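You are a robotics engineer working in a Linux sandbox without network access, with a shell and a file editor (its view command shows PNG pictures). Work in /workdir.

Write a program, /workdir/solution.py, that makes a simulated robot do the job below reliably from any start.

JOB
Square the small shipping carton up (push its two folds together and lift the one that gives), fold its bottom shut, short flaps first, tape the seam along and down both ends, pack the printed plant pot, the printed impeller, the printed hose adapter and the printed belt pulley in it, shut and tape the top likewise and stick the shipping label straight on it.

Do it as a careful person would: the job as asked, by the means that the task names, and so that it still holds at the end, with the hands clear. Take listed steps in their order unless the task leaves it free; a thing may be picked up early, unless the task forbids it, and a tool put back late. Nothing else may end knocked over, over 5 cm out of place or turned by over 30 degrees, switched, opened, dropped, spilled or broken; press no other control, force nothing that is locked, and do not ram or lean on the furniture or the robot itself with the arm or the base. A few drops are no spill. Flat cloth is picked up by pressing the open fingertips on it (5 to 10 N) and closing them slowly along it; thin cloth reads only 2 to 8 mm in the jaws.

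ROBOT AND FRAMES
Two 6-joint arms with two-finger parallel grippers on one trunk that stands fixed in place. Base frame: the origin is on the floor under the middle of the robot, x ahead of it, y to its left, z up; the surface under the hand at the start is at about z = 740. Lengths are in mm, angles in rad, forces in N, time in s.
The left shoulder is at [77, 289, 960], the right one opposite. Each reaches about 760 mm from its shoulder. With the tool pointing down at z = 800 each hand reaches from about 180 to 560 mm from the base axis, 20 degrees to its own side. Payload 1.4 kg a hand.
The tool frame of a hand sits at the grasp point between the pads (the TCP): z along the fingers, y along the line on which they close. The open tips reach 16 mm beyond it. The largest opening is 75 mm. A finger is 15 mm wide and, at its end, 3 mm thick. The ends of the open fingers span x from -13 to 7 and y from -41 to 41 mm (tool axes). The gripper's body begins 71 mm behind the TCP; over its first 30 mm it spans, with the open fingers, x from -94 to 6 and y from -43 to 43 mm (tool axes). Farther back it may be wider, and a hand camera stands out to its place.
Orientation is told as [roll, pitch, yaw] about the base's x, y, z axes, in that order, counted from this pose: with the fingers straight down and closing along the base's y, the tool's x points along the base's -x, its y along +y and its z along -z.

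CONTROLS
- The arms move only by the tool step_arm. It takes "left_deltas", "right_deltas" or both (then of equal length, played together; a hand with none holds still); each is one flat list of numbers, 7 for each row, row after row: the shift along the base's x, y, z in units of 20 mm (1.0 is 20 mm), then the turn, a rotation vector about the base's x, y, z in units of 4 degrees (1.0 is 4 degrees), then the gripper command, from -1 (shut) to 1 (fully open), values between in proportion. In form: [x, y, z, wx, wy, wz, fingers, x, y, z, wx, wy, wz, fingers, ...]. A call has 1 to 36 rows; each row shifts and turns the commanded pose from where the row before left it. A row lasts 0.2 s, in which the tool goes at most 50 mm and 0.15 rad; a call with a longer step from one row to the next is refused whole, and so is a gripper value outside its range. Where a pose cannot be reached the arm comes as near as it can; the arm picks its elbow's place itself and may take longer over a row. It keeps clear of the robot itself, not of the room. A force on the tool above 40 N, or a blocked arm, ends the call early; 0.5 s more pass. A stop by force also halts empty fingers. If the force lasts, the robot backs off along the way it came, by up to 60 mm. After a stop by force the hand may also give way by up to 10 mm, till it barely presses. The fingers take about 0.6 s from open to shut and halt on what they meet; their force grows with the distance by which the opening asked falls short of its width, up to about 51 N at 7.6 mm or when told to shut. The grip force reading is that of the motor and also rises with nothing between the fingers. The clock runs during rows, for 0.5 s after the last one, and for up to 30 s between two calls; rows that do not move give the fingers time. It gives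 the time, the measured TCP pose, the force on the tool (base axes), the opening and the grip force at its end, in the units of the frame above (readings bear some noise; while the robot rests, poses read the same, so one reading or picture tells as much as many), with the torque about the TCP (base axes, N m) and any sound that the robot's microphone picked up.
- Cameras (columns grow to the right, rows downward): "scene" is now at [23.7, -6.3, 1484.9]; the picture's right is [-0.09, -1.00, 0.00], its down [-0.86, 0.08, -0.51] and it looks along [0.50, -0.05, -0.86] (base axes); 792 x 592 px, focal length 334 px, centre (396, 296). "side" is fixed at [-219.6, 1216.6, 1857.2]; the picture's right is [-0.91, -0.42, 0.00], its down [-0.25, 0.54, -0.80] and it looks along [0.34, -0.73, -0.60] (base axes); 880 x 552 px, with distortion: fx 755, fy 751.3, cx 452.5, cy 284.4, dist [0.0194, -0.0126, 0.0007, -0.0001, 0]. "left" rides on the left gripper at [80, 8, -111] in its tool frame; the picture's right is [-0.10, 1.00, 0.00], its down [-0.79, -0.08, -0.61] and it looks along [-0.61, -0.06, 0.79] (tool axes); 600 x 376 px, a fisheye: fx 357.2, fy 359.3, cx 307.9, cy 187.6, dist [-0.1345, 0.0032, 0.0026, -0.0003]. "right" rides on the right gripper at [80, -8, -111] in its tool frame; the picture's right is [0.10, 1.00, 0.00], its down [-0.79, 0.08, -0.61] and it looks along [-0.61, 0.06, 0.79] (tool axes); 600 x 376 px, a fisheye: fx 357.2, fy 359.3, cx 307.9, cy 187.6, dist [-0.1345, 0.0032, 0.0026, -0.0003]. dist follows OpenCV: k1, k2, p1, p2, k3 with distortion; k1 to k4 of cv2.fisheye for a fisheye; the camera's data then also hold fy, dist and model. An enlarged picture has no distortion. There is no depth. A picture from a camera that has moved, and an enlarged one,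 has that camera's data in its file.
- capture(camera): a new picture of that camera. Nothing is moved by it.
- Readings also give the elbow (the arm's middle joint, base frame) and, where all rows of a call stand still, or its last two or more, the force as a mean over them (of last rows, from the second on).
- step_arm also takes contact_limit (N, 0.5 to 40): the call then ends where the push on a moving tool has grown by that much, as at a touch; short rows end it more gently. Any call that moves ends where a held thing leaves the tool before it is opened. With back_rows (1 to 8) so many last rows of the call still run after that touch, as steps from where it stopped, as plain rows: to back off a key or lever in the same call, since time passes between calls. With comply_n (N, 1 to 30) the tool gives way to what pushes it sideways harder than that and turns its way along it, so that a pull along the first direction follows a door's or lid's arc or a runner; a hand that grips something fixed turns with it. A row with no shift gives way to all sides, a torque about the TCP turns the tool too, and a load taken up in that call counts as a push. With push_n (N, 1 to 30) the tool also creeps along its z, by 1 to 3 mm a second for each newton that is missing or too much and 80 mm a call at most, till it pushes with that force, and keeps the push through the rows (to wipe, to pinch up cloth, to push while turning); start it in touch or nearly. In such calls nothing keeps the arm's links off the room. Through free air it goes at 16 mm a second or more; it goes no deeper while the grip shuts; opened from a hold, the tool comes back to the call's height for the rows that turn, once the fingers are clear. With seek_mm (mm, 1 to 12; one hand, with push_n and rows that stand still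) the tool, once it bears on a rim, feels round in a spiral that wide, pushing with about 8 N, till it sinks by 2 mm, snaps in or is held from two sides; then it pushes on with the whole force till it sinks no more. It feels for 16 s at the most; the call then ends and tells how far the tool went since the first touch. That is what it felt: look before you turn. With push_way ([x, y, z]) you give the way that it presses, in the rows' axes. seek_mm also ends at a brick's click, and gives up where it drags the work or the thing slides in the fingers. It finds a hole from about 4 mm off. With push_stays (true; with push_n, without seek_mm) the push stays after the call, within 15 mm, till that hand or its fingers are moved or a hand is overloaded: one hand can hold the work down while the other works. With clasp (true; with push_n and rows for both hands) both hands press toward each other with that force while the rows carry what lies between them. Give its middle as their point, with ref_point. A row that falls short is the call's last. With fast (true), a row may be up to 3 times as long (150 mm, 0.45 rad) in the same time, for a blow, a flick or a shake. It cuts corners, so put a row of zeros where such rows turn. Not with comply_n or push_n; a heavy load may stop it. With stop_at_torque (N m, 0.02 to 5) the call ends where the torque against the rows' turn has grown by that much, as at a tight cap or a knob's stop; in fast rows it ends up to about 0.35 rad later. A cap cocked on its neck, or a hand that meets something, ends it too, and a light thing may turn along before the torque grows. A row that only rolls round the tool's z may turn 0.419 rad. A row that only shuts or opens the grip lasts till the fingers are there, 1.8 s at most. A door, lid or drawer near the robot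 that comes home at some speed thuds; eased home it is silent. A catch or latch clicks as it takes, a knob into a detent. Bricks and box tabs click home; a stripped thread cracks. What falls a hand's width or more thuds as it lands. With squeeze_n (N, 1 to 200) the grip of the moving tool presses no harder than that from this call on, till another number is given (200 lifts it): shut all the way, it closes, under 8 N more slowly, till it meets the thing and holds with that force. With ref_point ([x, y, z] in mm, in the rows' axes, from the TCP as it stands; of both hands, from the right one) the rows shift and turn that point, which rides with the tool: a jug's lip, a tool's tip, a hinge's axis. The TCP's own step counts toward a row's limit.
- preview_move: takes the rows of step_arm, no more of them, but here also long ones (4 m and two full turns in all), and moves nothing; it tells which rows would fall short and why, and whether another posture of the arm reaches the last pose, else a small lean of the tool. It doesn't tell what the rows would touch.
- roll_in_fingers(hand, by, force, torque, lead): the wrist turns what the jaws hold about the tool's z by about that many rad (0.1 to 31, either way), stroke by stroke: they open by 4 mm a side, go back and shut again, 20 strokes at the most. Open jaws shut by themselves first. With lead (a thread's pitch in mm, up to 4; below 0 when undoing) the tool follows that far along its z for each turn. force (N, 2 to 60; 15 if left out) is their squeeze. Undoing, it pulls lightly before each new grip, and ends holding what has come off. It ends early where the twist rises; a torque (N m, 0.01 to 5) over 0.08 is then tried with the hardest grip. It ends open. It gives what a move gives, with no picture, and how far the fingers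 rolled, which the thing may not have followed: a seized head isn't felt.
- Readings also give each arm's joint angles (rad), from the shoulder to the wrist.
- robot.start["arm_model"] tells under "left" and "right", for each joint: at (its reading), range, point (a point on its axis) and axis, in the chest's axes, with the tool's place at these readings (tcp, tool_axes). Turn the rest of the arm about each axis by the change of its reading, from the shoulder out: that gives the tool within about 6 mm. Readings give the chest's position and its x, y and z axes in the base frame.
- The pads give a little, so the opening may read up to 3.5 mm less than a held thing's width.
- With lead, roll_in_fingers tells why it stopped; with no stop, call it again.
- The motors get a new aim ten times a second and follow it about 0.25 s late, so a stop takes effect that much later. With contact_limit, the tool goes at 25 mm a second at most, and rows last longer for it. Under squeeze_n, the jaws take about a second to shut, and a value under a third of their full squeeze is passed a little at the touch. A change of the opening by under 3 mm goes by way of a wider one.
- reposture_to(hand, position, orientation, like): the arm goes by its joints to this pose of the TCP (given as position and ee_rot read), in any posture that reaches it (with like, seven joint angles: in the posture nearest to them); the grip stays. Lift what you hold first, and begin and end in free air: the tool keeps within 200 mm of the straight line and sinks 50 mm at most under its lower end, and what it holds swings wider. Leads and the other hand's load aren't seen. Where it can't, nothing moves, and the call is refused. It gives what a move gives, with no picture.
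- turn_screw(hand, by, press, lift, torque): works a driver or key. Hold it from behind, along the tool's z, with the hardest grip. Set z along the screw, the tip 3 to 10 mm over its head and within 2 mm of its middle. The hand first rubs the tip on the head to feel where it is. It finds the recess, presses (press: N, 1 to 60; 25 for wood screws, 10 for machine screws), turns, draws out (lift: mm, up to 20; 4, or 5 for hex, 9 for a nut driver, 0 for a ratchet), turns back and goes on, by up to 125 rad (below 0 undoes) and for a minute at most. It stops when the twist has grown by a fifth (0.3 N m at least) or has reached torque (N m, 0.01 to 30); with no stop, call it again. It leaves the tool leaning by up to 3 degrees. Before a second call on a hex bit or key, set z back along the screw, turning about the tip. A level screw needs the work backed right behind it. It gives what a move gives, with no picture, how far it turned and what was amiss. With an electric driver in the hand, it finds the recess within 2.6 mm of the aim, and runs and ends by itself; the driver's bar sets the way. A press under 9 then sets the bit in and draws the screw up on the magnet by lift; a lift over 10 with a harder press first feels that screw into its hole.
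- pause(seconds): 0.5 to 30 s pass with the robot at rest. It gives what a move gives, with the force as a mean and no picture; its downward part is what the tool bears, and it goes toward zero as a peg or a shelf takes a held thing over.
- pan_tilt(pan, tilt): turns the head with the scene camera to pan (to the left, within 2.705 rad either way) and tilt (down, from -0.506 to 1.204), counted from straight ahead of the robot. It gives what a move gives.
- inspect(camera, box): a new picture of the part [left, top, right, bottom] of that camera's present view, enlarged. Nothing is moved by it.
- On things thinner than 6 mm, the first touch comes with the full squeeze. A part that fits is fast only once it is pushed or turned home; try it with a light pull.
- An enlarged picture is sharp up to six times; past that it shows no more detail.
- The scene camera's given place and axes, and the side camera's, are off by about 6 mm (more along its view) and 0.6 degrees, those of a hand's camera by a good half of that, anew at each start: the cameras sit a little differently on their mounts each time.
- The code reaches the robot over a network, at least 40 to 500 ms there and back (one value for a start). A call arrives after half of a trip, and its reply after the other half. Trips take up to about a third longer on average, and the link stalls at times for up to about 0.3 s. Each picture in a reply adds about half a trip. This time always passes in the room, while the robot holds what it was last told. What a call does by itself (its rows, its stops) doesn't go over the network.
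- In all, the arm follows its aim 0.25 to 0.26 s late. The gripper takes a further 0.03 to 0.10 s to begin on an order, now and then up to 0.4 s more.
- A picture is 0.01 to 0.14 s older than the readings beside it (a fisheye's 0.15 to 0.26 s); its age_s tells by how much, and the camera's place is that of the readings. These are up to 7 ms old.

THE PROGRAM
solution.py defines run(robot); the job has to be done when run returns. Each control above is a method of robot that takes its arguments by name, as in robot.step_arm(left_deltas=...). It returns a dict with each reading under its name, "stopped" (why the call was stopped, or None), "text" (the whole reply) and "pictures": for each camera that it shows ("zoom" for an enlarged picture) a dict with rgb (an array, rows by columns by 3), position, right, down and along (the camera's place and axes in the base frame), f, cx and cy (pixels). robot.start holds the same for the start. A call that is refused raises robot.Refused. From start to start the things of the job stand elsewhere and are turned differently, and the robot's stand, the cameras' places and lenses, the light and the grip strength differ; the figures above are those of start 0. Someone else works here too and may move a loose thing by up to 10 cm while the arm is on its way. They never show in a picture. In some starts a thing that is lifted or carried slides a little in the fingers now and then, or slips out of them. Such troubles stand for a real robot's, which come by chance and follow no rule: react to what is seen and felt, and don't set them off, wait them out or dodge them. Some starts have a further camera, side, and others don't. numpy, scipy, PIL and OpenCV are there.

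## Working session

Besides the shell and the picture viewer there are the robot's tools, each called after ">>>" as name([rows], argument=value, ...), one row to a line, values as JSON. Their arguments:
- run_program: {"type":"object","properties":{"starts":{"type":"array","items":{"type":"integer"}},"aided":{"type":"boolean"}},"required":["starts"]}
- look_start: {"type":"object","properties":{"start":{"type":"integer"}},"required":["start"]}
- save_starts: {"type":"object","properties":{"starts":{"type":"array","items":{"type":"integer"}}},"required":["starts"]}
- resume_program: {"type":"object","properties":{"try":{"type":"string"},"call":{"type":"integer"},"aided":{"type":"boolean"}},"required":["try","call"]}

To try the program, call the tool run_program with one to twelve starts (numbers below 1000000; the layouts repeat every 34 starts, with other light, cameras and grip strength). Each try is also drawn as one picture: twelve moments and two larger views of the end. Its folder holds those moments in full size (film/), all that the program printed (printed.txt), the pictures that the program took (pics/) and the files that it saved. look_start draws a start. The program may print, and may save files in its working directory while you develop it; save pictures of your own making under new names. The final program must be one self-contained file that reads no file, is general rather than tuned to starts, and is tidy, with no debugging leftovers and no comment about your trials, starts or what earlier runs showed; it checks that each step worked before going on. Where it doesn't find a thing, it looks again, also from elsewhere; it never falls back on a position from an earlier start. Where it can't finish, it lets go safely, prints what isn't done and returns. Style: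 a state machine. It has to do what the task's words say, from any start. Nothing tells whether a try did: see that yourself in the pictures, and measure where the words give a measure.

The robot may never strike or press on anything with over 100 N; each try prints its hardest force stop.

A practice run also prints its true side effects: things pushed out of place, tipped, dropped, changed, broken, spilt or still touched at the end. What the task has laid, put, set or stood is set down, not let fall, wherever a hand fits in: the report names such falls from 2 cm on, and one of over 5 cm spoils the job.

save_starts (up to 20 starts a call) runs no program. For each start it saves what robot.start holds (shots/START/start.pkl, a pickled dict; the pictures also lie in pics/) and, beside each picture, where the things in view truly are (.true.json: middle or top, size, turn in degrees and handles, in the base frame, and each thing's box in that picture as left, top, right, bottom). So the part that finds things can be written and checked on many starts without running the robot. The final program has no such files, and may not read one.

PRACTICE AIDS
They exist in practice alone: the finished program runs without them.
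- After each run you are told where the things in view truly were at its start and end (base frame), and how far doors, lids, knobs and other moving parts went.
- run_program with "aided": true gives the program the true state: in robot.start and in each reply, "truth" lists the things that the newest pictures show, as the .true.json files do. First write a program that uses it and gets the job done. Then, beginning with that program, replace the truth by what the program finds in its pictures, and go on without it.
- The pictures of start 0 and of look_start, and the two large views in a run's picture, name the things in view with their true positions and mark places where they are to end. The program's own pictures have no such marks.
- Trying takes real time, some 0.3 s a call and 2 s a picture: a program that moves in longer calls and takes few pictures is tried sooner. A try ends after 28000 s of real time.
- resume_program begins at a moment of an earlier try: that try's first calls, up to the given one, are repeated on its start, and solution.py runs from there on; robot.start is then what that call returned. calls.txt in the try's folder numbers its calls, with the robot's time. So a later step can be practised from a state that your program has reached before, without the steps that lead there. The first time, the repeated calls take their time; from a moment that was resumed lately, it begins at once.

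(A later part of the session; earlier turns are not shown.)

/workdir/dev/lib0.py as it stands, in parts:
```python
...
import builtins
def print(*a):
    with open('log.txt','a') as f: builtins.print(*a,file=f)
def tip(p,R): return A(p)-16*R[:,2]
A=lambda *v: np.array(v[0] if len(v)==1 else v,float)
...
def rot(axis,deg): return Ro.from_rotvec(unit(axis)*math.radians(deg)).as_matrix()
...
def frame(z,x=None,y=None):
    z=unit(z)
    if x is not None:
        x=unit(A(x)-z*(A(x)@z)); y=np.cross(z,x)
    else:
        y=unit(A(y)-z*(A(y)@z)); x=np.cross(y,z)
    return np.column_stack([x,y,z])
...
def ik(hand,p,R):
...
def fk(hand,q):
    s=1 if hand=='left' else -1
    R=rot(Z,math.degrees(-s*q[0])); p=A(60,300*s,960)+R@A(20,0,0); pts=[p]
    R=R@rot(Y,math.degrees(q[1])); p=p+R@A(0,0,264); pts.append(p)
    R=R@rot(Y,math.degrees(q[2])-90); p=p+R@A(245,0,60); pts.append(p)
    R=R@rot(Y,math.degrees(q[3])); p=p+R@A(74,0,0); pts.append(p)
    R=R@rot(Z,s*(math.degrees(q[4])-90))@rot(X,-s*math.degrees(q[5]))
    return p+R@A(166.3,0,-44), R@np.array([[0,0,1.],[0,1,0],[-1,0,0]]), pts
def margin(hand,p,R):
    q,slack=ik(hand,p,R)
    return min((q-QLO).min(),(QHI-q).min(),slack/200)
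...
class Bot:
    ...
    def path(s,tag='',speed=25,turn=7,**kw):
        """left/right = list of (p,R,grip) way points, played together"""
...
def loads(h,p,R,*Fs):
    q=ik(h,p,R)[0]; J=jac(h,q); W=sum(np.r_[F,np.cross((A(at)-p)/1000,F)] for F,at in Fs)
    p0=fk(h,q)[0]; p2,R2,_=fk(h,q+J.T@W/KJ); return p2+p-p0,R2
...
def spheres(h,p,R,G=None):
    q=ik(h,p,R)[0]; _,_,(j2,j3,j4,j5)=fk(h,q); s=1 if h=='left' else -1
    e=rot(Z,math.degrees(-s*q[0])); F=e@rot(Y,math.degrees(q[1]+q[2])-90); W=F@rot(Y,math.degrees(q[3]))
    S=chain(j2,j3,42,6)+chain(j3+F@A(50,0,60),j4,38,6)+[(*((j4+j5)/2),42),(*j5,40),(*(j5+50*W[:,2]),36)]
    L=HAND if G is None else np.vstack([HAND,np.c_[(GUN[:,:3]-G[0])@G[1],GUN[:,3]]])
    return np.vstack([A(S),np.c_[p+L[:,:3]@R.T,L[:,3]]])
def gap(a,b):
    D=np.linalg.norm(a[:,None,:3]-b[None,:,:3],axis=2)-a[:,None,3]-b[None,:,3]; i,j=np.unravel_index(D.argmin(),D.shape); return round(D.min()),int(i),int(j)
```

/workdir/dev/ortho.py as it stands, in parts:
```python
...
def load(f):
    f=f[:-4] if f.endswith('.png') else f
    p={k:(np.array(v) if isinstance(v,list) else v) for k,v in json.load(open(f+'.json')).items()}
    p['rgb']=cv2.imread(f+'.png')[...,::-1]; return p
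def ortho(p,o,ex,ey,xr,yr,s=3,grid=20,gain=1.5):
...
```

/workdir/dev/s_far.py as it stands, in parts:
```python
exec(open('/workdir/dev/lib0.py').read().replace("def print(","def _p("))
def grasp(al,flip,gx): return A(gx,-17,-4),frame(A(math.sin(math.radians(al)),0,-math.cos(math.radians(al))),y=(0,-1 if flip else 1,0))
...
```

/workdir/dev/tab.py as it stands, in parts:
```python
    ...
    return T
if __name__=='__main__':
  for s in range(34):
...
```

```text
truly, at the start (base frame, mm): small shipping carton middle [383.0, 104.0, 742.0], turned -77.0 degrees; printed plant pot middle [390.0, 374.0, 764.0], turned 134.0 degrees; small shipping carton inside top [340.0, 94.0, 818.0], turned -77.0 degrees; printed impeller middle [305.0, 277.0, 753.0], turned -26.0 degrees; printed hose adapter middle [370.0, -257.0, 759.0], turned 81.0 degrees; printed belt pulley middle [317.0, -397.0, 751.0], turned -46.0 degrees; shipping label middle [544.0, 269.0, 815.0], turned -9.0 degrees; small shipping carton back bottom flap middle [330.0, -62.0, 751.0], turned to 0.0 degrees (shut 90.0, open 0.0); small shipping carton back wall middle [416.0, -42.0, 751.0], turned to 178.0 degrees (shut 90.0, open 0.0); small shipping carton front bottom flap middle [297.0, 84.0, 742.0], turned to 0.0 degrees (shut 90.0, open 0.0); small shipping carton left bottom flap middle [293.0, 119.0, 748.0], turned to 0.0 degrees (shut 90.0, open 0.0); small shipping carton left wall middle [375.0, 138.0, 748.0], turned to 2.0 degrees (shut 90.0, open 0.0); small shipping carton back top flap middle [503.0, -23.0, 751.0], turned to 0.0 degrees (shut 90.0, open 0.0); small shipping carton left top flap middle [458.0, 157.0, 748.0], turned to 0.0 degrees (shut 90.0, open 0.0); small shipping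 carton front top flap middle [470.0, 123.0, 742.0], turned to 0.0 degrees (shut 90.0, open 0.0); label feeder middle [548.0, 294.0, 777.0], turned -9.0 degrees
truly, at the end (base frame, mm): small shipping carton middle [383.0, 104.0, 742.0], turned -77.0 degrees; printed plant pot middle [390.0, 374.0, 764.0], turned 134.0 degrees; small shipping carton inside top [340.0, 94.0, 818.0], turned -77.0 degrees; printed impeller middle [305.0, 277.0, 753.0], turned -26.0 degrees; printed hose adapter middle [370.0, -257.0, 759.0], turned 81.0 degrees; printed belt pulley middle [317.0, -397.0, 751.0], turned -46.0 degrees; shipping label middle [544.0, 269.0, 815.0], turned -9.0 degrees; cooling duct middle [355.0, 482.0, 750.0], turned -90.0 degrees; steel thumb nut middle [350.0, 600.0, 749.0], turned -90.0 degrees; silicone heater cover middle [440.0, 470.0, 751.0], turned -90.0 degrees; new nozzle middle [520.0, 436.0, 764.0], turned -90.0 degrees; clogged nozzle middle [520.0, 484.0, 764.0], turned -90.0 degrees; small shipping carton left bottom flap middle [293.0, 119.0, 748.0], turned to 0.0 degrees (shut 90.0, open 0.0); red tape gun middle [531.0, -402.0, 769.0], turned 6.0 degrees; small shipping carton left wall middle [375.0, 138.0, 748.0], turned to 2.0 degrees (shut 90.0, open 0.0); small shipping carton right bottom flap middle [341.0, -95.0, 744.0], turned to -0.0 degrees (shut 90.0, open 0.0)
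truly, parts that move: small shipping carton back bottom flap turns from 90 (shut) to 0 (open) degrees: 0 at the start, 0 to 0 on the way, 0 at the end; small shipping carton back wall turns from 90 (shut) to 0 (open) degrees: 178 at the start, 178 to 178 on the way, 178 at the end; small shipping carton front bottom flap turns from 90 (shut) to 0 (open) degrees: 0 at the start, 0 to 0 on the way, 0 at the end; small shipping carton left bottom flap turns from 90 (shut) to 0 (open) degrees: 0 at the start, 0 to 0 on the way, 0 at the end; small shipping carton left wall turns from 90 (shut) to 0 (open) degrees: 2 at the start, 2 to 2 on the way, 2 at the end; small shipping carton back top flap turns from 90 (shut) to 0 (open) degrees: 0 at the start, 0 to 0 on the way, 0 at the end; small shipping carton left top flap turns from 90 (shut) to 0 (open) degrees: 0 at the start, 0 to 0 on the way, 0 at the end; small shipping carton front top flap turns from 90 (shut) to 0 (open) degrees: 0 at the start, 0 to 0 on the way, 0 at the end

start 5: the program ran to its end; ended at 11 s after 10 calls; force stops 0; side effects: none; picture: runs/035_start5/film.png
truly, at the start (base frame, mm): small shipping carton middle [503.0, -26.0, 742.0], turned -96.0 degrees; printed plant pot middle [554.0, 340.0, 764.0], turned 155.0 degrees; small shipping carton inside top [459.0, -21.0, 818.0], turned -96.0 degrees; printed impeller middle [500.0, 142.0, 753.0], turned 6.0 degrees; printed hose adapter middle [450.0, -344.0, 759.0], turned -80.0 degrees; printed belt pulley middle [471.0, -431.0, 751.0], turned -177.0 degrees; shipping label middle [618.0, 170.0, 815.0], turned -47.0 degrees; small shipping carton back bottom flap middle [398.0, -165.0, 751.0], turned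 to 0.0 degrees (shut 90.0, open 0.0); small shipping carton right bottom flap middle [398.0, -200.0, 744.0], turned to -0.0 degrees (shut 90.0, open 0.0); cooling duct middle [455.0, 432.0, 750.0], turned -90.0 degrees; small shipping carton front bottom flap middle [415.0, -16.0, 742.0], turned to 0.0 degrees (shut 90.0, open 0.0); steel thumb nut middle [450.0, 550.0, 749.0], turned -90.0 degrees; small shipping carton back wall middle [487.0, -175.0, 751.0], turned to 178.0 degrees (shut 90.0, open 0.0); small shipping carton left bottom flap middle [422.0, 19.0, 748.0], turned to 0.0 degrees (shut 90.0, open 0.0); small shipping carton left wall middle [507.0, 9.0, 748.0], turned to 2.0 degrees (shut 90.0, open 0.0); silicone heater cover middle [540.0, 420.0, 751.0], turned -90.0 degrees
truly, at the end (base frame, mm): small shipping carton middle [503.0, -26.0, 742.0], turned -96.0 degrees; printed plant pot middle [554.0, 340.0, 764.0], turned 155.0 degrees; small shipping carton inside top [459.0, -21.0, 818.0], turned -96.0 degrees; printed impeller middle [500.0, 142.0, 753.0], turned 6.0 degrees; printed hose adapter middle [450.0, -344.0, 759.0], turned -80.0 degrees; printed belt pulley middle [471.0, -431.0, 751.0], turned -177.0 degrees; shipping label middle [618.0, 170.0, 815.0], turned -47.0 degrees; cooling duct middle [455.0, 432.0, 750.0], turned -90.0 degrees; steel thumb nut middle [450.0, 550.0, 749.0], turned -90.0 degrees; small shipping carton right bottom flap middle [398.0, -200.0, 744.0], turned to -0.0 degrees (shut 90.0, open 0.0); small shipping carton back bottom flap middle [398.0, -165.0, 751.0], turned to 0.0 degrees (shut 90.0, open 0.0); silicone heater cover middle [540.0, 420.0, 751.0], turned -90.0 degrees; door middle [-200.0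, -612.0, 999.0], turned to 0.0 degrees (shut 0.0, open 100.0)
truly, parts that move: small shipping carton back bottom flap turns from 90 (shut) to 0 (open) degrees: 0 at the start, 0 to 0 on the way, 0 at the end; small shipping carton right bottom flap turns from 90 (shut) to 0 (open) degrees: -0 at the start, -0 to -0 on the way, -0 at the end; small shipping carton front bottom flap turns from 90 (shut) to 0 (open) degrees: 0 at the start, 0 to 0 on the way, 0 at the end; small shipping carton back wall turns from 90 (shut) to 0 (open) degrees: 178 at the start, 178 to 178 on the way, 178 at the end; small shipping carton left bottom flap turns from 90 (shut) to 0 (open) degrees: 0 at the start, 0 to 0 on the way, 0 at the end; small shipping carton left wall turns from 90 (shut) to 0 (open) degrees: 2 at the start, 2 to 2 on the way, 2 at the end; door turns from 0 (shut) to 100 (open) degrees: 0 at the start, 0 to 0 on the way, 0 at the end

start 12: the program ran to its end; ended at 4 s after 1 calls; force stops 1, the hardest at 40 N; side effects: none; picture: runs/035_start12/film.png
truly, at the start (base frame, mm): small shipping carton middle [447.0, 88.0, 742.0], turned -88.0 degrees; printed plant pot middle [481.0, 465.0, 764.0], turned 58.0 degrees; small shipping carton inside top [402.0, 87.0, 818.0], turned -88.0 degrees; printed impeller middle [414.0, 333.0, 753.0], turned -19.0 degrees; printed hose adapter middle [433.0, -208.0, 759.0], turned -24.0 degrees; printed belt pulley middle [403.0, -368.0, 751.0], turned -136.0 degrees; shipping label middle [600.0, 331.0, 815.0], turned -46.0 degrees; small shipping carton back bottom flap middle [362.0, -64.0, 751.0], turned to 0.0 degrees (shut 90.0, open 0.0); cooling duct middle [455.0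, 582.0, 750.0], turned -90.0 degrees; small shipping carton front bottom flap middle [358.0, 86.0, 742.0], turned to 0.0 degrees (shut 90.0, open 0.0); steel thumb nut middle [450.0, 700.0, 749.0], turned -90.0 degrees; small shipping carton back wall middle [451.0, -61.0, 751.0], turned to 178.0 degrees (shut 90.0, open 0.0); small shipping carton left bottom flap middle [361.0, 121.0, 748.0], turned to 0.0 degrees (shut 90.0, open 0.0); silicone heater cover middle [540.0, 570.0, 751.0], turned -90.0 degrees; small shipping carton left wall middle [446.0, 123.0, 748.0], turned to 2.0 degrees (shut 90.0, open 0.0); small shipping carton back top flap middle [540.0, -59.0, 751.0], turned to 0.0 degrees (shut 90.0, open 0.0)
truly, at the end (base frame, mm): small shipping carton middle [447.0, 88.0, 742.0], turned -88.0 degrees; printed plant pot middle [481.0, 465.0, 764.0], turned 58.0 degrees; small shipping carton inside top [402.0, 87.0, 818.0], turned -88.0 degrees; printed impeller middle [414.0, 333.0, 753.0], turned -19.0 degrees; printed hose adapter middle [433.0, -208.0, 759.0], turned -24.0 degrees; printed belt pulley middle [403.0, -368.0, 751.0], turned -136.0 degrees; shipping label middle [600.0, 331.0, 815.0], turned -46.0 degrees; cooling duct middle [455.0, 582.0, 750.0], turned -90.0 degrees; small shipping carton right bottom flap middle [367.0, -99.0, 744.0], turned to -0.0 degrees (shut 90.0, open 0.0); small shipping carton back bottom flap middle [362.0, -64.0, 751.0], turned to 0.0 degrees (shut 90.0, open 0.0); steel thumb nut middle [450.0, 700.0, 749.0], turned -90.0 degrees; small shipping carton right wall middle [452.0, -97.0, 744.0], turned to 2.0 degrees (shut 90.0, open 0.0); silicone heater cover middle [540.0, 570.0, 751.0], turned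 -90.0 degrees; small shipping carton left bottom flap middle [361.0, 121.0, 748.0], turned to 0.0 degrees (shut 90.0, open 0.0)
truly, parts that move: small shipping carton back bottom flap turns from 90 (shut) to 0 (open) degrees: 0 at the start, 0 to 0 on the way, 0 at the end; small shipping carton front bottom flap turns from 90 (shut) to 0 (open) degrees: 0 at the start, 0 to 0 on the way, 0 at the end; small shipping carton back wall turns from 90 (shut) to 0 (open) degrees: 178 at the start, 178 to 178 on the way, 178 at the end; small shipping carton left bottom flap turns from 90 (shut) to 0 (open) degrees: 0 at the start, 0 to 0 on the way, 0 at the end; small shipping carton left wall turns from 90 (shut) to 0 (open) degrees: 2 at the start, 2 to 2 on the way, 2 at the end; small shipping carton back top flap turns from 90 (shut) to 0 (open) degrees: 0 at the start, 0 to 0 on the way, 0 at the end; small shipping carton right bottom flap turns from 90 (shut) to 0 (open) degrees: -0 at the start, -0 to -0 on the way, -0 at the end; small shipping carton right wall turns from 90 (shut) to 0 (open) degrees: 2 at the start, 2 to 2 on the way, 2 at the end

start 13: the program ran to its end; ended at 12 s after 10 calls; force stops 0; side effects: none; picture: runs/035_start13/film.png
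truly, at the start (base frame, mm): small shipping carton middle [438.0, 21.0, 742.0], turned -80.0 degrees; printed plant pot middle [398.0, 216.0, 764.0], turned 60.0 degrees; small shipping carton inside top [394.0, 13.0, 818.0], turned -80.0 degrees; printed impeller middle [641.0, -32.0, 753.0], turned -125.0 degrees; printed hose adapter middle [408.0, -299.0, 759.0], turned -51.0 degrees; printed belt pulley middle [387.0, -452.0, 751.0], turned 40.0 degrees; shipping label middle [581.0, 215.0, 815.0], turned -23.0 degrees; small shipping carton back bottom flap middle [377.0, -143.0, 751.0], turned to 0.0 degrees (shut 90.0, open 0.0); small shipping carton back wall middle [464.0, -127.0, 751.0], turned to 178.0 degrees (shut 90.0, open 0.0); cooling duct middle [405.0, 432.0, 750.0], turned -90.0 degrees; steel thumb nut middle [400.0, 550.0, 749.0], turned -90.0 degrees; small shipping carton front bottom flap middle [351.0, 5.0, 742.0], turned to 0.0 degrees (shut 90.0, open 0.0); small shipping carton back top flap middle [552.0, -112.0, 751.0], turned to 0.0 degrees (shut 90.0, open 0.0); small shipping carton left bottom flap middle [348.0, 40.0, 748.0], turned to 0.0 degrees (shut 90.0, open 0.0); silicone heater cover middle [490.0, 420.0, 751.0], turned -90.0 degrees; small shipping carton left wall middle [432.0, 55.0, 748.0], turned to 2.0 degrees (shut 90.0, open 0.0)
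truly, at the end (base frame, mm): small shipping carton middle [438.0, 21.0, 742.0], turned -80.0 degrees; printed plant pot middle [398.0, 216.0, 764.0], turned 60.0 degrees; small shipping carton inside top [394.0, 13.0, 818.0], turned -80.0 degrees; printed impeller middle [641.0, -32.0, 753.0], turned -125.0 degrees; printed hose adapter middle [408.0, -299.0, 759.0], turned -51.0 degrees; printed belt pulley middle [387.0, -452.0, 751.0], turned 40.0 degrees; shipping label middle [581.0, 215.0, 815.0], turned -23.0 degrees; cooling duct middle [405.0, 432.0, 750.0], turned -90.0 degrees; steel thumb nut middle [400.0, 550.0, 749.0], turned -90.0 degrees; silicone heater cover middle [490.0, 420.0, 751.0], turned -90.0 degrees; small shipping carton right bottom flap middle [387.0, -176.0, 744.0], turned to -0.0 degrees (shut 90.0, open 0.0); small shipping carton back bottom flap middle [377.0, -143.0, 751.0], turned to 0.0 degrees (shut 90.0, open 0.0); clogged nozzle middle [570.0, 434.0, 764.0], turned -90.0 degrees; new nozzle middle [570.0, 386.0, 764.0], turned -90.0 degrees
truly, parts that move: small shipping carton back bottom flap turns from 90 (shut) to 0 (open) degrees: 0 at the start, 0 to 0 on the way, 0 at the end; small shipping carton back wall turns from 90 (shut) to 0 (open) degrees: 178 at the start, 178 to 178 on the way, 178 at the end; small shipping carton front bottom flap turns from 90 (shut) to 0 (open) degrees: 0 at the start, 0 to 0 on the way, 0 at the end; small shipping carton back top flap turns from 90 (shut) to 0 (open) degrees: 0 at the start, 0 to 0 on the way, 0 at the end; small shipping carton left bottom flap turns from 90 (shut) to 0 (open) degrees: 0 at the start, 0 to 0 on the way, 0 at the end; small shipping carton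 left wall turns from 90 (shut) to 0 (open) degrees: 2 at the start, 2 to 2 on the way, 2 at the end; small shipping carton right bottom flap turns from 90 (shut) to 0 (open) degrees: -0 at the start, -0 to -0 on the way, -0 at the end

start 19: the program ran to its end; ended at 10 s after 10 calls; force stops 0; side effects: none; picture: runs/035_start19/film.png
truly, at the start (base frame, mm): small shipping carton middle [484.0, 78.0, 742.0], turned -124.0 degrees; printed plant pot middle [427.0, 298.0, 764.0], turned -72.0 degrees; small shipping carton inside top [447.0, 103.0, 818.0], turned -124.0 degrees; printed impeller middle [476.0, 411.0, 753.0], turned 167.0 degrees; printed hose adapter middle [337.0, -349.0, 759.0], turned -131.0 degrees; printed belt pulley middle [387.0, -463.0, 751.0], turned -158.0 degrees; shipping label middle [575.0, 345.0, 815.0], turned -73.0 degrees; cooling duct middle [355.0, 532.0, 750.0], turned -90.0 degrees; steel thumb nut middle [350.0, 650.0, 749.0], turned -90.0 degrees; silicone heater cover middle [440.0, 520.0, 751.0], turned -90.0 degrees; small shipping carton right bottom flap middle [310.0, -28.0, 744.0], turned to -0.0 degrees (shut 90.0, open 0.0); small shipping carton back bottom flap middle [327.0, 3.0, 751.0], turned to 0.0 degrees (shut 90.0, open 0.0); small shipping carton back wall middle [400.0, -47.0, 751.0], turned to 178.0 degrees (shut 90.0, open 0.0); clogged nozzle middle [520.0, 534.0, 764.0], turned -90.0 degrees; new nozzle middle [520.0, 486.0, 764.0], turned -90.0 degrees; small shipping carton back top flap middle [474.0, -96.0, 751.0], turned to 0.0 degrees (shut 90.0, open 0.0)
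truly, at the end (base frame, mm): small shipping carton middle [484.0, 78.0, 742.0], turned -124.0 degrees; printed plant pot middle [427.0, 298.0, 764.0], turned -72.0 degrees; small shipping carton inside top [447.0, 103.0, 818.0], turned -124.0 degrees; printed impeller middle [476.0, 411.0, 753.0], turned 167.0 degrees; printed hose adapter middle [337.0, -349.0, 759.0], turned -131.0 degrees; printed belt pulley middle [387.0, -463.0, 751.0], turned -158.0 degrees; shipping label middle [575.0, 345.0, 815.0], turned -73.0 degrees; cooling duct middle [355.0, 532.0, 750.0], turned -90.0 degrees; silicone heater cover middle [440.0, 520.0, 751.0], turned -90.0 degrees; steel thumb nut middle [350.0, 650.0, 749.0], turned -90.0 degrees; new nozzle middle [520.0, 486.0, 764.0], turned -90.0 degrees; clogged nozzle middle [520.0, 534.0, 764.0], turned -90.0 degrees
truly, parts that move: small shipping carton right bottom flap turns from 90 (shut) to 0 (open) degrees: -0 at the start, -0 to -0 on the way, -0 at the end; small shipping carton back bottom flap turns from 90 (shut) to 0 (open) degrees: 0 at the start, 0 to 0 on the way, 0 at the end; small shipping carton back wall turns from 90 (shut) to 0 (open) degrees: 178 at the start, 178 to 178 on the way, 178 at the end; small shipping carton back top flap turns from 90 (shut) to 0 (open) degrees: 0 at the start, 0 to 0 on the way, 0 at the end

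start 20: the program ran to its end; ended at 10 s after 10 calls; force stops 0; side effects: none; picture: runs/035_start20/film.png
truly, at the start (base frame, mm): small shipping carton middle [448.0, -81.0, 742.0], turned -119.0 degrees; printed plant pot middle [331.0, 324.0, 764.0], turned 40.0 degrees; small shipping carton inside top [409.0, -59.0, 818.0], turned -119.0 degrees; printed impeller middle [445.0, 156.0, 753.0], turned -140.0 degrees; printed hose adapter middle [323.0, -382.0, 759.0], turned 178.0 degrees; printed belt pulley middle [313.0, -454.0, 751.0], turned 169.0 degrees; shipping label middle [601.0, 238.0, 815.0], turned -37.0 degrees; cooling duct middle [355.0, 482.0, 750.0], turned -90.0 degrees; silicone heater cover middle [440.0, 470.0, 751.0], turned -90.0 degrees; small shipping carton back bottom flap middle [298.0, -169.0, 751.0], turned to 0.0 degrees (shut 90.0, open 0.0); steel thumb nut middle [350.0, 600.0, 749.0], turned -90.0 degrees; small shipping carton right bottom flap middle [284.0, -202.0, 744.0], turned to -0.0 degrees (shut 90.0, open 0.0); small shipping carton back wall middle [376.0, -212.0, 751.0], turned to 178.0 degrees (shut 90.0, open 0.0); new nozzle middle [520.0, 436.0, 764.0], turned -90.0 degrees; small shipping carton front bottom flap middle [370.0, -38.0, 742.0], turned to 0.0 degrees (shut 90.0, open 0.0); clogged nozzle middle [520.0, 484.0, 764.0], turned -90.0 degrees
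truly, at the end (base frame, mm): small shipping carton middle [448.0, -81.0, 742.0], turned -119.0 degrees; printed plant pot middle [331.0, 324.0, 764.0], turned 40.0 degrees; small shipping carton inside top [409.0, -59.0, 818.0], turned -119.0 degrees; printed impeller middle [445.0, 156.0, 753.0], turned -140.0 degrees; printed hose adapter middle [323.0, -382.0, 759.0], turned 178.0 degrees; printed belt pulley middle [313.0, -454.0, 751.0], turned 169.0 degrees; shipping label middle [601.0, 238.0, 815.0], turned -37.0 degrees; cooling duct middle [355.0, 482.0, 750.0], turned -90.0 degrees; steel thumb nut middle [350.0, 600.0, 749.0], turned -90.0 degrees; silicone heater cover middle [440.0, 470.0, 751.0], turned -90.0 degrees; small shipping carton right bottom flap middle [284.0, -202.0, 744.0], turned to -0.0 degrees (shut 90.0, open 0.0); small shipping carton right wall middle [359.0, -243.0, 744.0], turned to 2.0 degrees (shut 90.0, open 0.0); small shipping carton back bottom flap middle [298.0, -169.0, 751.0], turned to 0.0 degrees (shut 90.0, open 0.0); small shipping carton back wall middle [376.0, -212.0, 751.0], turned to 178.0 degrees (shut 90.0, open 0.0); small shipping carton back top flap middle [454.0, -255.0, 751.0], turned to 0.0 degrees (shut 90.0, open 0.0); new nozzle middle [520.0, 436.0, 764.0], turned -90.0 degrees
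truly, parts that move: small shipping carton back bottom flap turns from 90 (shut) to 0 (open) degrees: 0 at the start, 0 to 0 on the way, 0 at the end; small shipping carton right bottom flap turns from 90 (shut) to 0 (open) degrees: -0 at the start, -0 to -0 on the way, -0 at the end; small shipping carton back wall turns from 90 (shut) to 0 (open) degrees: 178 at the start, 178 to 178 on the way, 178 at the end; small shipping carton front bottom flap turns from 90 (shut) to 0 (open) degrees: 0 at the start, 0 to 0 on the way, 0 at the end; small shipping carton back top flap turns from 90 (shut) to 0 (open) degrees: 0 at the start, 0 to 0 on the way, 0 at the end; small shipping carton right wall turns from 90 (shut) to 0 (open) degrees: 2 at the start, 2 to 2 on the way, 2 at the end

start 22: the program ran to its end; ended at 11 s after 10 calls; force stops 0; side effects: none; picture: runs/035_start22/film.png
truly, at the start (base frame, mm): small shipping carton middle [461.0, 41.0, 742.0], turned -66.0 degrees; printed plant pot middle [586.0, 282.0, 764.0], turned -90.0 degrees; small shipping carton inside top [421.0, 23.0, 818.0], turned -66.0 degrees; printed impeller middle [455.0, 256.0, 753.0], turned -103.0 degrees; printed hose adapter middle [480.0, -288.0, 759.0], turned -179.0 degrees; printed belt pulley middle [510.0, -374.0, 751.0], turned -4.0 degrees; shipping label middle [714.0, 262.0, 815.0], turned -10.0 degrees; small shipping carton back bottom flap middle [442.0, -132.0, 751.0], turned to 0.0 degrees (shut 90.0, open 0.0); cooling duct middle [455.0, 532.0, 750.0], turned -90.0 degrees; steel thumb nut middle [450.0, 650.0, 749.0], turned -90.0 degrees; small shipping carton front bottom flap middle [380.0, 5.0, 742.0], turned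 to 0.0 degrees (shut 90.0, open 0.0); small shipping carton left bottom flap middle [370.0, 39.0, 748.0], turned to 0.0 degrees (shut 90.0, open 0.0); small shipping carton back wall middle [523.0, -95.0, 751.0], turned to 178.0 degrees (shut 90.0, open 0.0); silicone heater cover middle [540.0, 520.0, 751.0], turned -90.0 degrees; small shipping carton left wall middle [447.0, 74.0, 748.0], turned to 2.0 degrees (shut 90.0, open 0.0); clogged nozzle middle [620.0, 534.0, 764.0], turned -90.0 degrees
truly, at the end (base frame, mm): small shipping carton middle [461.0, 41.0, 742.0], turned -66.0 degrees; printed plant pot middle [586.0, 282.0, 764.0], turned -90.0 degrees; small shipping carton inside top [421.0, 23.0, 818.0], turned -66.0 degrees; printed impeller middle [455.0, 256.0, 753.0], turned -103.0 degrees; printed hose adapter middle [480.0, -288.0, 759.0], turned -179.0 degrees; printed belt pulley middle [510.0, -374.0, 751.0], turned -4.0 degrees; shipping label middle [714.0, 262.0, 815.0], turned -10.0 degrees; cooling duct middle [455.0, 532.0, 750.0], turned -90.0 degrees; steel thumb nut middle [450.0, 650.0, 749.0], turned -90.0 degrees; door middle [-200.0, -512.0, 999.0], turned to 0.0 degrees (shut 0.0, open 100.0); silicone heater cover middle [540.0, 520.0, 751.0], turned -90.0 degrees; small shipping carton right bottom flap middle [460.0, -162.0, 744.0], turned to -0.0 degrees (shut 90.0, open 0.0)
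truly, parts that move: small shipping carton back bottom flap turns from 90 (shut) to 0 (open) degrees: 0 at the start, 0 to 0 on the way, 0 at the end; small shipping carton front bottom flap turns from 90 (shut) to 0 (open) degrees: 0 at the start, 0 to 0 on the way, 0 at the end; small shipping carton left bottom flap turns from 90 (shut) to 0 (open) degrees: 0 at the start, 0 to 0 on the way, 0 at the end; small shipping carton back wall turns from 90 (shut) to 0 (open) degrees: 178 at the start, 178 to 178 on the way, 178 at the end; small shipping carton left wall turns from 90 (shut) to 0 (open) degrees: 2 at the start, 2 to 2 on the way, 2 at the end; door turns from 0 (shut) to 100 (open) degrees: 0 at the start, 0 to 0 on the way, 0 at the end; small shipping carton right bottom flap turns from 90 (shut) to 0 (open) degrees: -0 at the start, -0 to -0 on the way, -0 at the end

start 25: the program ran to its end; ended at 9 s after 10 calls; force stops 0; side effects: none; picture: runs/035_start25/film.png
truly, at the start (base frame, mm): small shipping carton middle [447.0, -76.0, 742.0], turned -84.0 degrees; printed plant pot middle [392.0, 285.0, 764.0], turned -47.0 degrees; small shipping carton inside top [402.0, -81.0, 818.0], turned -84.0 degrees; printed impeller middle [353.0, 138.0, 753.0], turned 33.0 degrees; printed hose adapter middle [292.0, -353.0, 759.0], turned 76.0 degrees; printed belt pulley middle [299.0, -479.0, 751.0], turned -13.0 degrees; shipping label middle [535.0, 197.0, 815.0], turned -77.0 degrees; small shipping carton back bottom flap middle [374.0, -235.0, 751.0], turned to 0.0 degrees (shut 90.0, open 0.0); cooling duct middle [355.0, 432.0, 750.0], turned -90.0 degrees; steel thumb nut middle [350.0, 550.0, 749.0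], turned -90.0 degrees; silicone heater cover middle [440.0, 420.0, 751.0], turned -90.0 degrees; small shipping carton back wall middle [463.0, -225.0, 751.0], turned to 178.0 degrees (shut 90.0, open 0.0); clogged nozzle middle [520.0, 434.0, 764.0], turned -90.0 degrees; new nozzle middle [520.0, 386.0, 764.0], turned -90.0 degrees; small shipping carton back top flap middle [551.0, -216.0, 751.0], turned to 0.0 degrees (shut 90.0, open 0.0); small shipping carton front bottom flap middle [358.0, -86.0, 742.0], turned to 0.0 degrees (shut 90.0, open 0.0)
truly, at the end (base frame, mm): small shipping carton middle [447.0, -76.0, 742.0], turned -84.0 degrees; printed plant pot middle [392.0, 285.0, 764.0], turned -47.0 degrees; small shipping carton inside top [402.0, -81.0, 818.0], turned -84.0 degrees; printed impeller middle [353.0, 138.0, 753.0], turned 33.0 degrees; printed hose adapter middle [292.0, -353.0, 759.0], turned 76.0 degrees; printed belt pulley middle [299.0, -479.0, 751.0], turned -13.0 degrees; shipping label middle [535.0, 197.0, 815.0], turned -77.0 degrees; cooling duct middle [355.0, 432.0, 750.0], turned -90.0 degrees; steel thumb nut middle [350.0, 550.0, 749.0], turned -90.0 degrees; silicone heater cover middle [440.0, 420.0, 751.0], turned -90.0 degrees; small shipping carton back bottom flap middle [374.0, -235.0, 751.0], turned to 0.0 degrees (shut 90.0, open 0.0); clogged nozzle middle [520.0, 434.0, 764.0], turned -90.0 degrees; new nozzle middle [520.0, 386.0, 764.0], turned -90.0 degrees; red tape gun middle [506.0, -470.0, 769.0], turned 4.0 degrees; small shipping carton back wall middle [463.0, -225.0, 751.0], turned to 178.0 degrees (shut 90.0, open 0.0)
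truly, parts that move: small shipping carton back bottom flap turns from 90 (shut) to 0 (open) degrees: 0 at the start, 0 to 0 on the way, 0 at the end; small shipping carton back wall turns from 90 (shut) to 0 (open) degrees: 178 at the start, 178 to 178 on the way, 178 at the end; small shipping carton back top flap turns from 90 (shut) to 0 (open) degrees: 0 at the start, 0 to 0 on the way, 0 at the end; small shipping carton front bottom flap turns from 90 (shut) to 0 (open) degrees: 0 at the start, 0 to 0 on the way, 0 at the end

start 10: the program ran to its end; ended at 8 s after 10 calls; force stops 0; side effects: none; picture: runs/035_start10/film.png
truly, at the start (base frame, mm): small shipping carton middle [450.0, -9.0, 742.0], turned -58.0 degrees; printed plant pot middle [410.0, 309.0, 764.0], turned 88.0 degrees; small shipping carton inside top [412.0, -32.0, 818.0], turned -58.0 degrees; printed impeller middle [358.0, 207.0, 753.0], turned 123.0 degrees; printed hose adapter middle [365.0, -257.0, 759.0], turned 107.0 degrees; printed belt pulley middle [350.0, -423.0, 751.0], turned 85.0 degrees; shipping label middle [613.0, 323.0, 815.0], turned -10.0 degrees; cooling duct middle [405.0, 532.0, 750.0], turned -90.0 degrees; small shipping carton front bottom flap middle [375.0, -56.0, 742.0], turned to 0.0 degrees (shut 90.0, open 0.0); small shipping carton left bottom flap middle [360.0, -24.0, 748.0], turned to 0.0 degrees (shut 90.0, open 0.0); steel thumb nut middle [400.0, 650.0, 749.0], turned -90.0 degrees; silicone heater cover middle [490.0, 520.0, 751.0], turned -90.0 degrees; small shipping carton back bottom flap middle [454.0, -183.0, 751.0], turned to 0.0 degrees (shut 90.0, open 0.0); small shipping carton left wall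 middle [432.0, 21.0, 748.0], turned to 2.0 degrees (shut 90.0, open 0.0); clogged nozzle middle [570.0, 534.0, 764.0], turned -90.0 degrees; new nozzle middle [570.0, 486.0, 764.0], turned -90.0 degrees
truly, at the end (base frame, mm): small shipping carton middle [450.0, -9.0, 742.0], turned -58.0 degrees; printed plant pot middle [410.0, 309.0, 764.0], turned 88.0 degrees; small shipping carton inside top [412.0, -32.0, 818.0], turned -58.0 degrees; printed impeller middle [358.0, 207.0, 753.0], turned 123.0 degrees; printed hose adapter middle [365.0, -257.0, 759.0], turned 107.0 degrees; printed belt pulley middle [350.0, -423.0, 751.0], turned 85.0 degrees; shipping label middle [613.0, 323.0, 815.0], turned -10.0 degrees; cooling duct middle [405.0, 532.0, 750.0], turned -90.0 degrees; steel thumb nut middle [400.0, 650.0, 749.0], turned -90.0 degrees; silicone heater cover middle [490.0, 520.0, 751.0], turned -90.0 degrees; new nozzle middle [570.0, 486.0, 764.0], turned -90.0 degrees; small shipping carton back bottom flap middle [454.0, -183.0, 751.0], turned to 0.0 degrees (shut 90.0, open 0.0); small shipping carton right bottom flap middle [476.0, -211.0, 744.0], turned to -0.0 degrees (shut 90.0, open 0.0); clogged nozzle middle [570.0, 534.0, 764.0], turned -90.0 degrees
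truly, parts that move: small shipping carton front bottom flap turns from 90 (shut) to 0 (open) degrees: 0 at the start, 0 to 0 on the way, 0 at the end; small shipping carton left bottom flap turns from 90 (shut) to 0 (open) degrees: 0 at the start, 0 to 0 on the way, 0 at the end; small shipping carton back bottom flap turns from 90 (shut) to 0 (open) degrees: 0 at the start, 0 to 0 on the way, 0 at the end; small shipping carton left wall turns from 90 (shut) to 0 (open) degrees: 2 at the start, 2 to 2 on the way, 2 at the end; small shipping carton right bottom flap turns from 90 (shut) to 0 (open) degrees: -0 at the start, -0 to -0 on the way, -0 at the end
```

```bash
cd /workdir && cat runs/035_start12/log.txt | cut -c1-250; python3 - <<'EOF'
import sys; sys.path.insert(0,'dev')
from ortho import *
import glob
ims=[]
for s in (2,6,9,28,5,13,19,20,22,25,10):
    p=load(f'runs/035_start{s}/01_scene.png')
    im=ortho(p,(0,0,740),-Y,X,(-500,700),(150,850),s=.48,grid=100,gain=1.1); cv2.putText(im,str(s),(30,25),0,.8,(255,0,255),2); ims.append(im)
f=sorted(glob.glob('runs/035_start12/film/*'))[-1]; ims.append(cv2.resize(cv2.imread(f),ims[0].shape[1::-1]))
cv2.imwrite('view/a.png',np.vstack([np.hstack(ims[i:i+3]) for i in range(0,12,3)]))
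EOF
```

```text
#1 [4] park | l 206,448,1008 e 6,8,-2 r 0,0,0 F 0,-1,-1 w0.0 | r 240,-368,1012 e 40,52,2 r 6,-3,9 F -1,5,-3 w0.0 STOP stopped in row 14 (right hand): the force on the tool passed its limit at 40 N (the readings are from after the stop); the commanded
     ! the right forearm leant on something, up to 45 N
     ! stopped in row 14 (right hand): the force on the tool passed its limit at 40 N (the readings are from after the stop); the commanded pose is now the measured one
ABORTED
```

View /workdir/view/a.png

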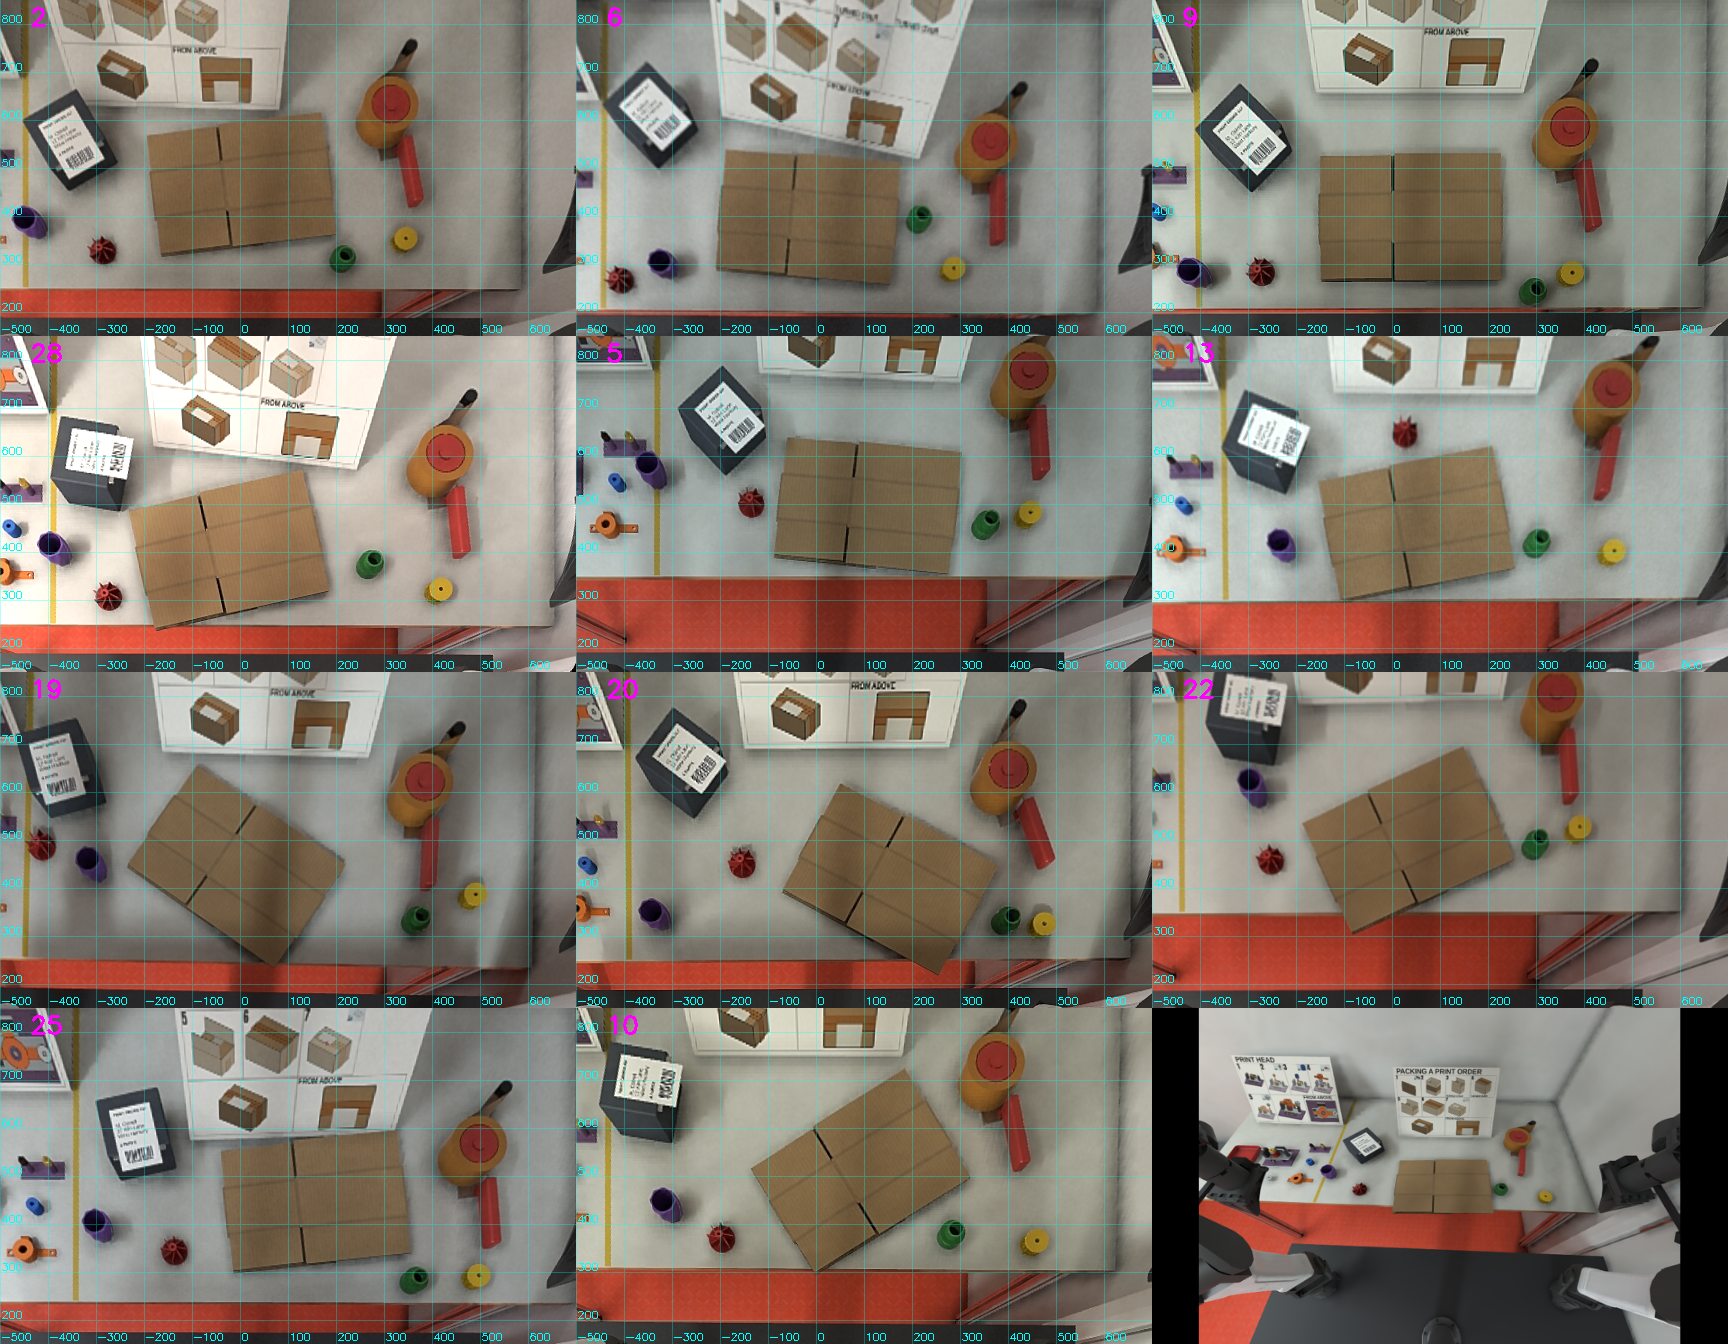

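```bash
cd /workdir && ls runs/035_start12/film runs/035_start12/pics; python3 - <<'EOF'
import cv2
im=cv2.imread('runs/035_start12/film.png'); print(im.shape)
h=im.shape[0]; cv2.imwrite('view/a.png',im[int(h*.52):])
EOF
```

```text
runs/035_start12/film:
00_0s.png
01_0s.png
02_0s.png
03_0s.png
04_0s.png
05_0s.png
06_4s.png
07_4s.png
08_4s.png
09_4s.png
10_4s.png
11_4s.png

runs/035_start12/pics:
000_left.json
000_left.png
000_right.json
000_right.png
000_scene.json
000_scene.png
000_side.json
000_side.png
(1000, 1280, 3)
```

View /workdir/view/a.png

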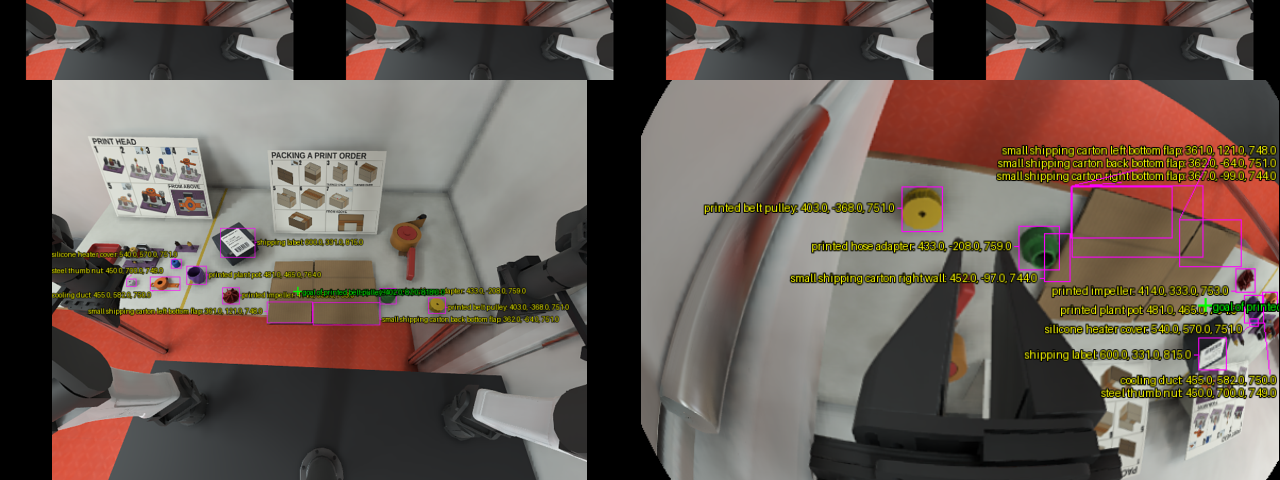

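```bash
cd /workdir && cat > dev/s_far2.py <<'EOF'
exec(open('/workdir/dev/lib0.py').read().replace("def print(","def _p("))
import itertools,pickle
def grasp(al,flip,gx): return A(gx,-17,-4),frame(A(math.sin(math.radians(al)),0,-math.cos(math.radians(al))),y=(0,-1 if flip else 1,0))
G=grasp(10,1,-42)
def gun(c,t,H,s,h,lam,F):
    l=math.radians(lam); gx=-math.cos(l)*Z-math.sin(l)*t; gy=-math.cos(l)*t+math.sin(l)*Z
    Rg=np.column_stack([gx,gy,np.cross(gx,gy)]); P=c+s*t+(H+h)*Z; O=P-Rg@A(142,-51,0); p,R=O+Rg@G[0],Rg@G[1]
    return (p,R),loads('right',p,R,(5.5*Z,O+Rg@A(25,-5,-3)),(A(F),P))
def hold(c,t,H,s,d,tilt,az,roll):
    w=rot(Z,az)@X; z=-math.cos(math.radians(tilt))*Z+math.sin(math.radians(tilt))*w; R=rot(z,roll)@frame(z,x=-w); P=c+s*t+d*np.cross(t,Z)+H*Z
    return tip(P,R),R,P
if __name__=='__main__':
 for H in (921,848):
  for gam in (105,120,135):
    for c in ((390,-70),(450,-70),(450,-20)):
        c_=A(*c,0); t=rot(Z,gam)@X; W=[gun(c_,t,H,124,h,58,-6.5*t) for h in (-14,-55)]
        m=min(margin('right',*x) for w in W for x in w); Sa=[spheres('right',*w[0],G) for w in W]; Sc=[spheres('right',*w[1]) for w in W]; C=[]
        for s,d,tl,az,ro in itertools.product((10,50,90),(58,),(25,40,55),(-60,-80,-100,-120),(-90,-45,0,45,90)):
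            p,R,P=hold(c_,t,H,s,d,tl,az,ro); ml=margin('left',p,R)
            if ml<.1: continue
            S=spheres('left',p,R); ga=min(gap(S,x) for x in Sa)
            if ga[0]<0: continue
            L=loads('left',p,R,(-13*Z+3*t,P)); ml=min(ml,margin('left',*L)); S=spheres('left',*L); gc=min(gap(S,x) for x in Sc)
            if ml>.08: C.append((min(ga[0],gc[0]-10),ga,gc,round(ml,2),s,tl,az,ro,int(np.linalg.norm(L[0]-p))))
        C.sort(key=lambda x:-x[0]); print(H,gam,c,'m%.2f'%m,'wrist',fk('right',ik('right',*W[1][1])[0])[2][2].round(),*[x[1:] for x in C[:2]])
EOF
python3 dev/s_far2.py
```

```text
921 105 (390, -70) m0.15 wrist [ 158.  128. 1062.]
921 105 (450, -70) m0.26 wrist [ 212.  127. 1059.]
921 105 (450, -20) m0.08 wrist [ 216.  176. 1064.]
921 120 (390, -70) m0.30 wrist [ 102.   58. 1052.] ((14, 3, 19), (26, 4, 18), 0.6, 50, 40, -80, 0, 90) ((12, 3, 19), (23, 4, 18), 0.71, 10, 55, -80, 0, 107)
921 120 (450, -70) m0.44 wrist [ 154.   58. 1052.] ((12, 18, 40), (27, 5, 18), 0.38, 90, 55, -100, 0, 77) ((9, 22, 40), (25, 10, 32), 0.59, 50, 55, -80, 0, 102)
921 120 (450, -20) m0.42 wrist [ 158.  107. 1055.] ((5, 28, 43), (15, 4, 14), 0.63, 90, 55, -80, -45, 74) ((3, 4, 14), (1, 4, 14), 0.64, 50, 55, -80, 0, 93)
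921 135 (390, -70) m0.46 wrist [  64.  -24. 1047.] ((34, 28, 44), (83, 28, 32), np.float64(0.8), 50, 55, -80, -45, 85) ((33, 3, 33), (78, 10, 32), 0.77, 10, 55, -80, 0, 106)
921 135 (450, -70) m0.64 wrist [ 112.  -24. 1047.] ((34, 28, 44), (80, 3, 19), 0.59, 50, 55, -80, -45, 88) ((31, 4, 33), (65, 9, 32), 0.52, 10, 55, -80, 0, 108)
921 135 (450, -20) m0.62 wrist [ 116.   25. 1049.] ((30, 32, 46), (60, 3, 19), np.float64(0.67), 90, 55, -80, -45, 73) ((28, 20, 40), (52, 3, 19), np.float64(0.73), 50, 55, -80, 0, 92)
848 105 (390, -70) m0.15 wrist [159. 129. 985.]
848 105 (450, -70) m0.26 wrist [213. 128. 983.] ((0, 22, 39), (3, 4, 14), np.float64(0.11), 50, 25, -60, 90, 113)
848 105 (450, -20) m0.15 wrist [217. 178. 987.] ((9, 3, 14), (10, 3, 14), 0.65, 10, 40, -60, 45, 122) ((1, 3, 14), (3, 3, 14), 0.48, 50, 25, -60, 45, 94)
848 120 (390, -70) m0.30 wrist [102.  59. 977.] ((29, 2, 19), (42, 3, 18), np.float64(0.6), 90, 55, -100, -45, 68) ((28, 12, 41), (37, 3, 18), 0.83, 10, 55, -80, 0, 111)
848 120 (450, -70) m0.44 wrist [154.  58. 976.] ((30, 3, 18), (31, 4, 18), 0.35, 90, 55, -100, -45, 74) ((29, 12, 41), (27, 3, 14), 0.56, 10, 55, -80, 0, 114)
848 120 (450, -20) m0.42 wrist [158. 108. 979.] ((5, 28, 43), (18, 3, 14), np.float64(0.66), 90, 55, -80, -45, 76) ((12, 18, 40), (10, 3, 14), 0.51, 90, 55, -100, 0, 73)
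848 135 (390, -70) m0.40 wrist [ 64. -24. 972.] ((43, 2, 33), (92, 20, 32), np.float64(0.63), 50, 55, -100, 0, 83) ((42, 2, 33), (83, 11, 32), np.float64(0.86), 10, 55, -80, 0, 110)
848 135 (450, -70) m0.37 wrist [113. -24. 972.] ((51, 3, 33), (72, 10, 32), 0.63, 10, 55, -80, 0, 113) ((44, 18, 40), (84, 3, 18), 0.47, 50, 55, -100, 0, 86)
848 135 (450, -20) m0.50 wrist [117.  26. 974.] ((35, 2, 33), (45, 3, 18), 0.65, 10, 40, -60, 0, 109) ((34, 28, 44), (61, 2, 19), np.float64(0.7), 50, 55, -80, -45, 82)
```

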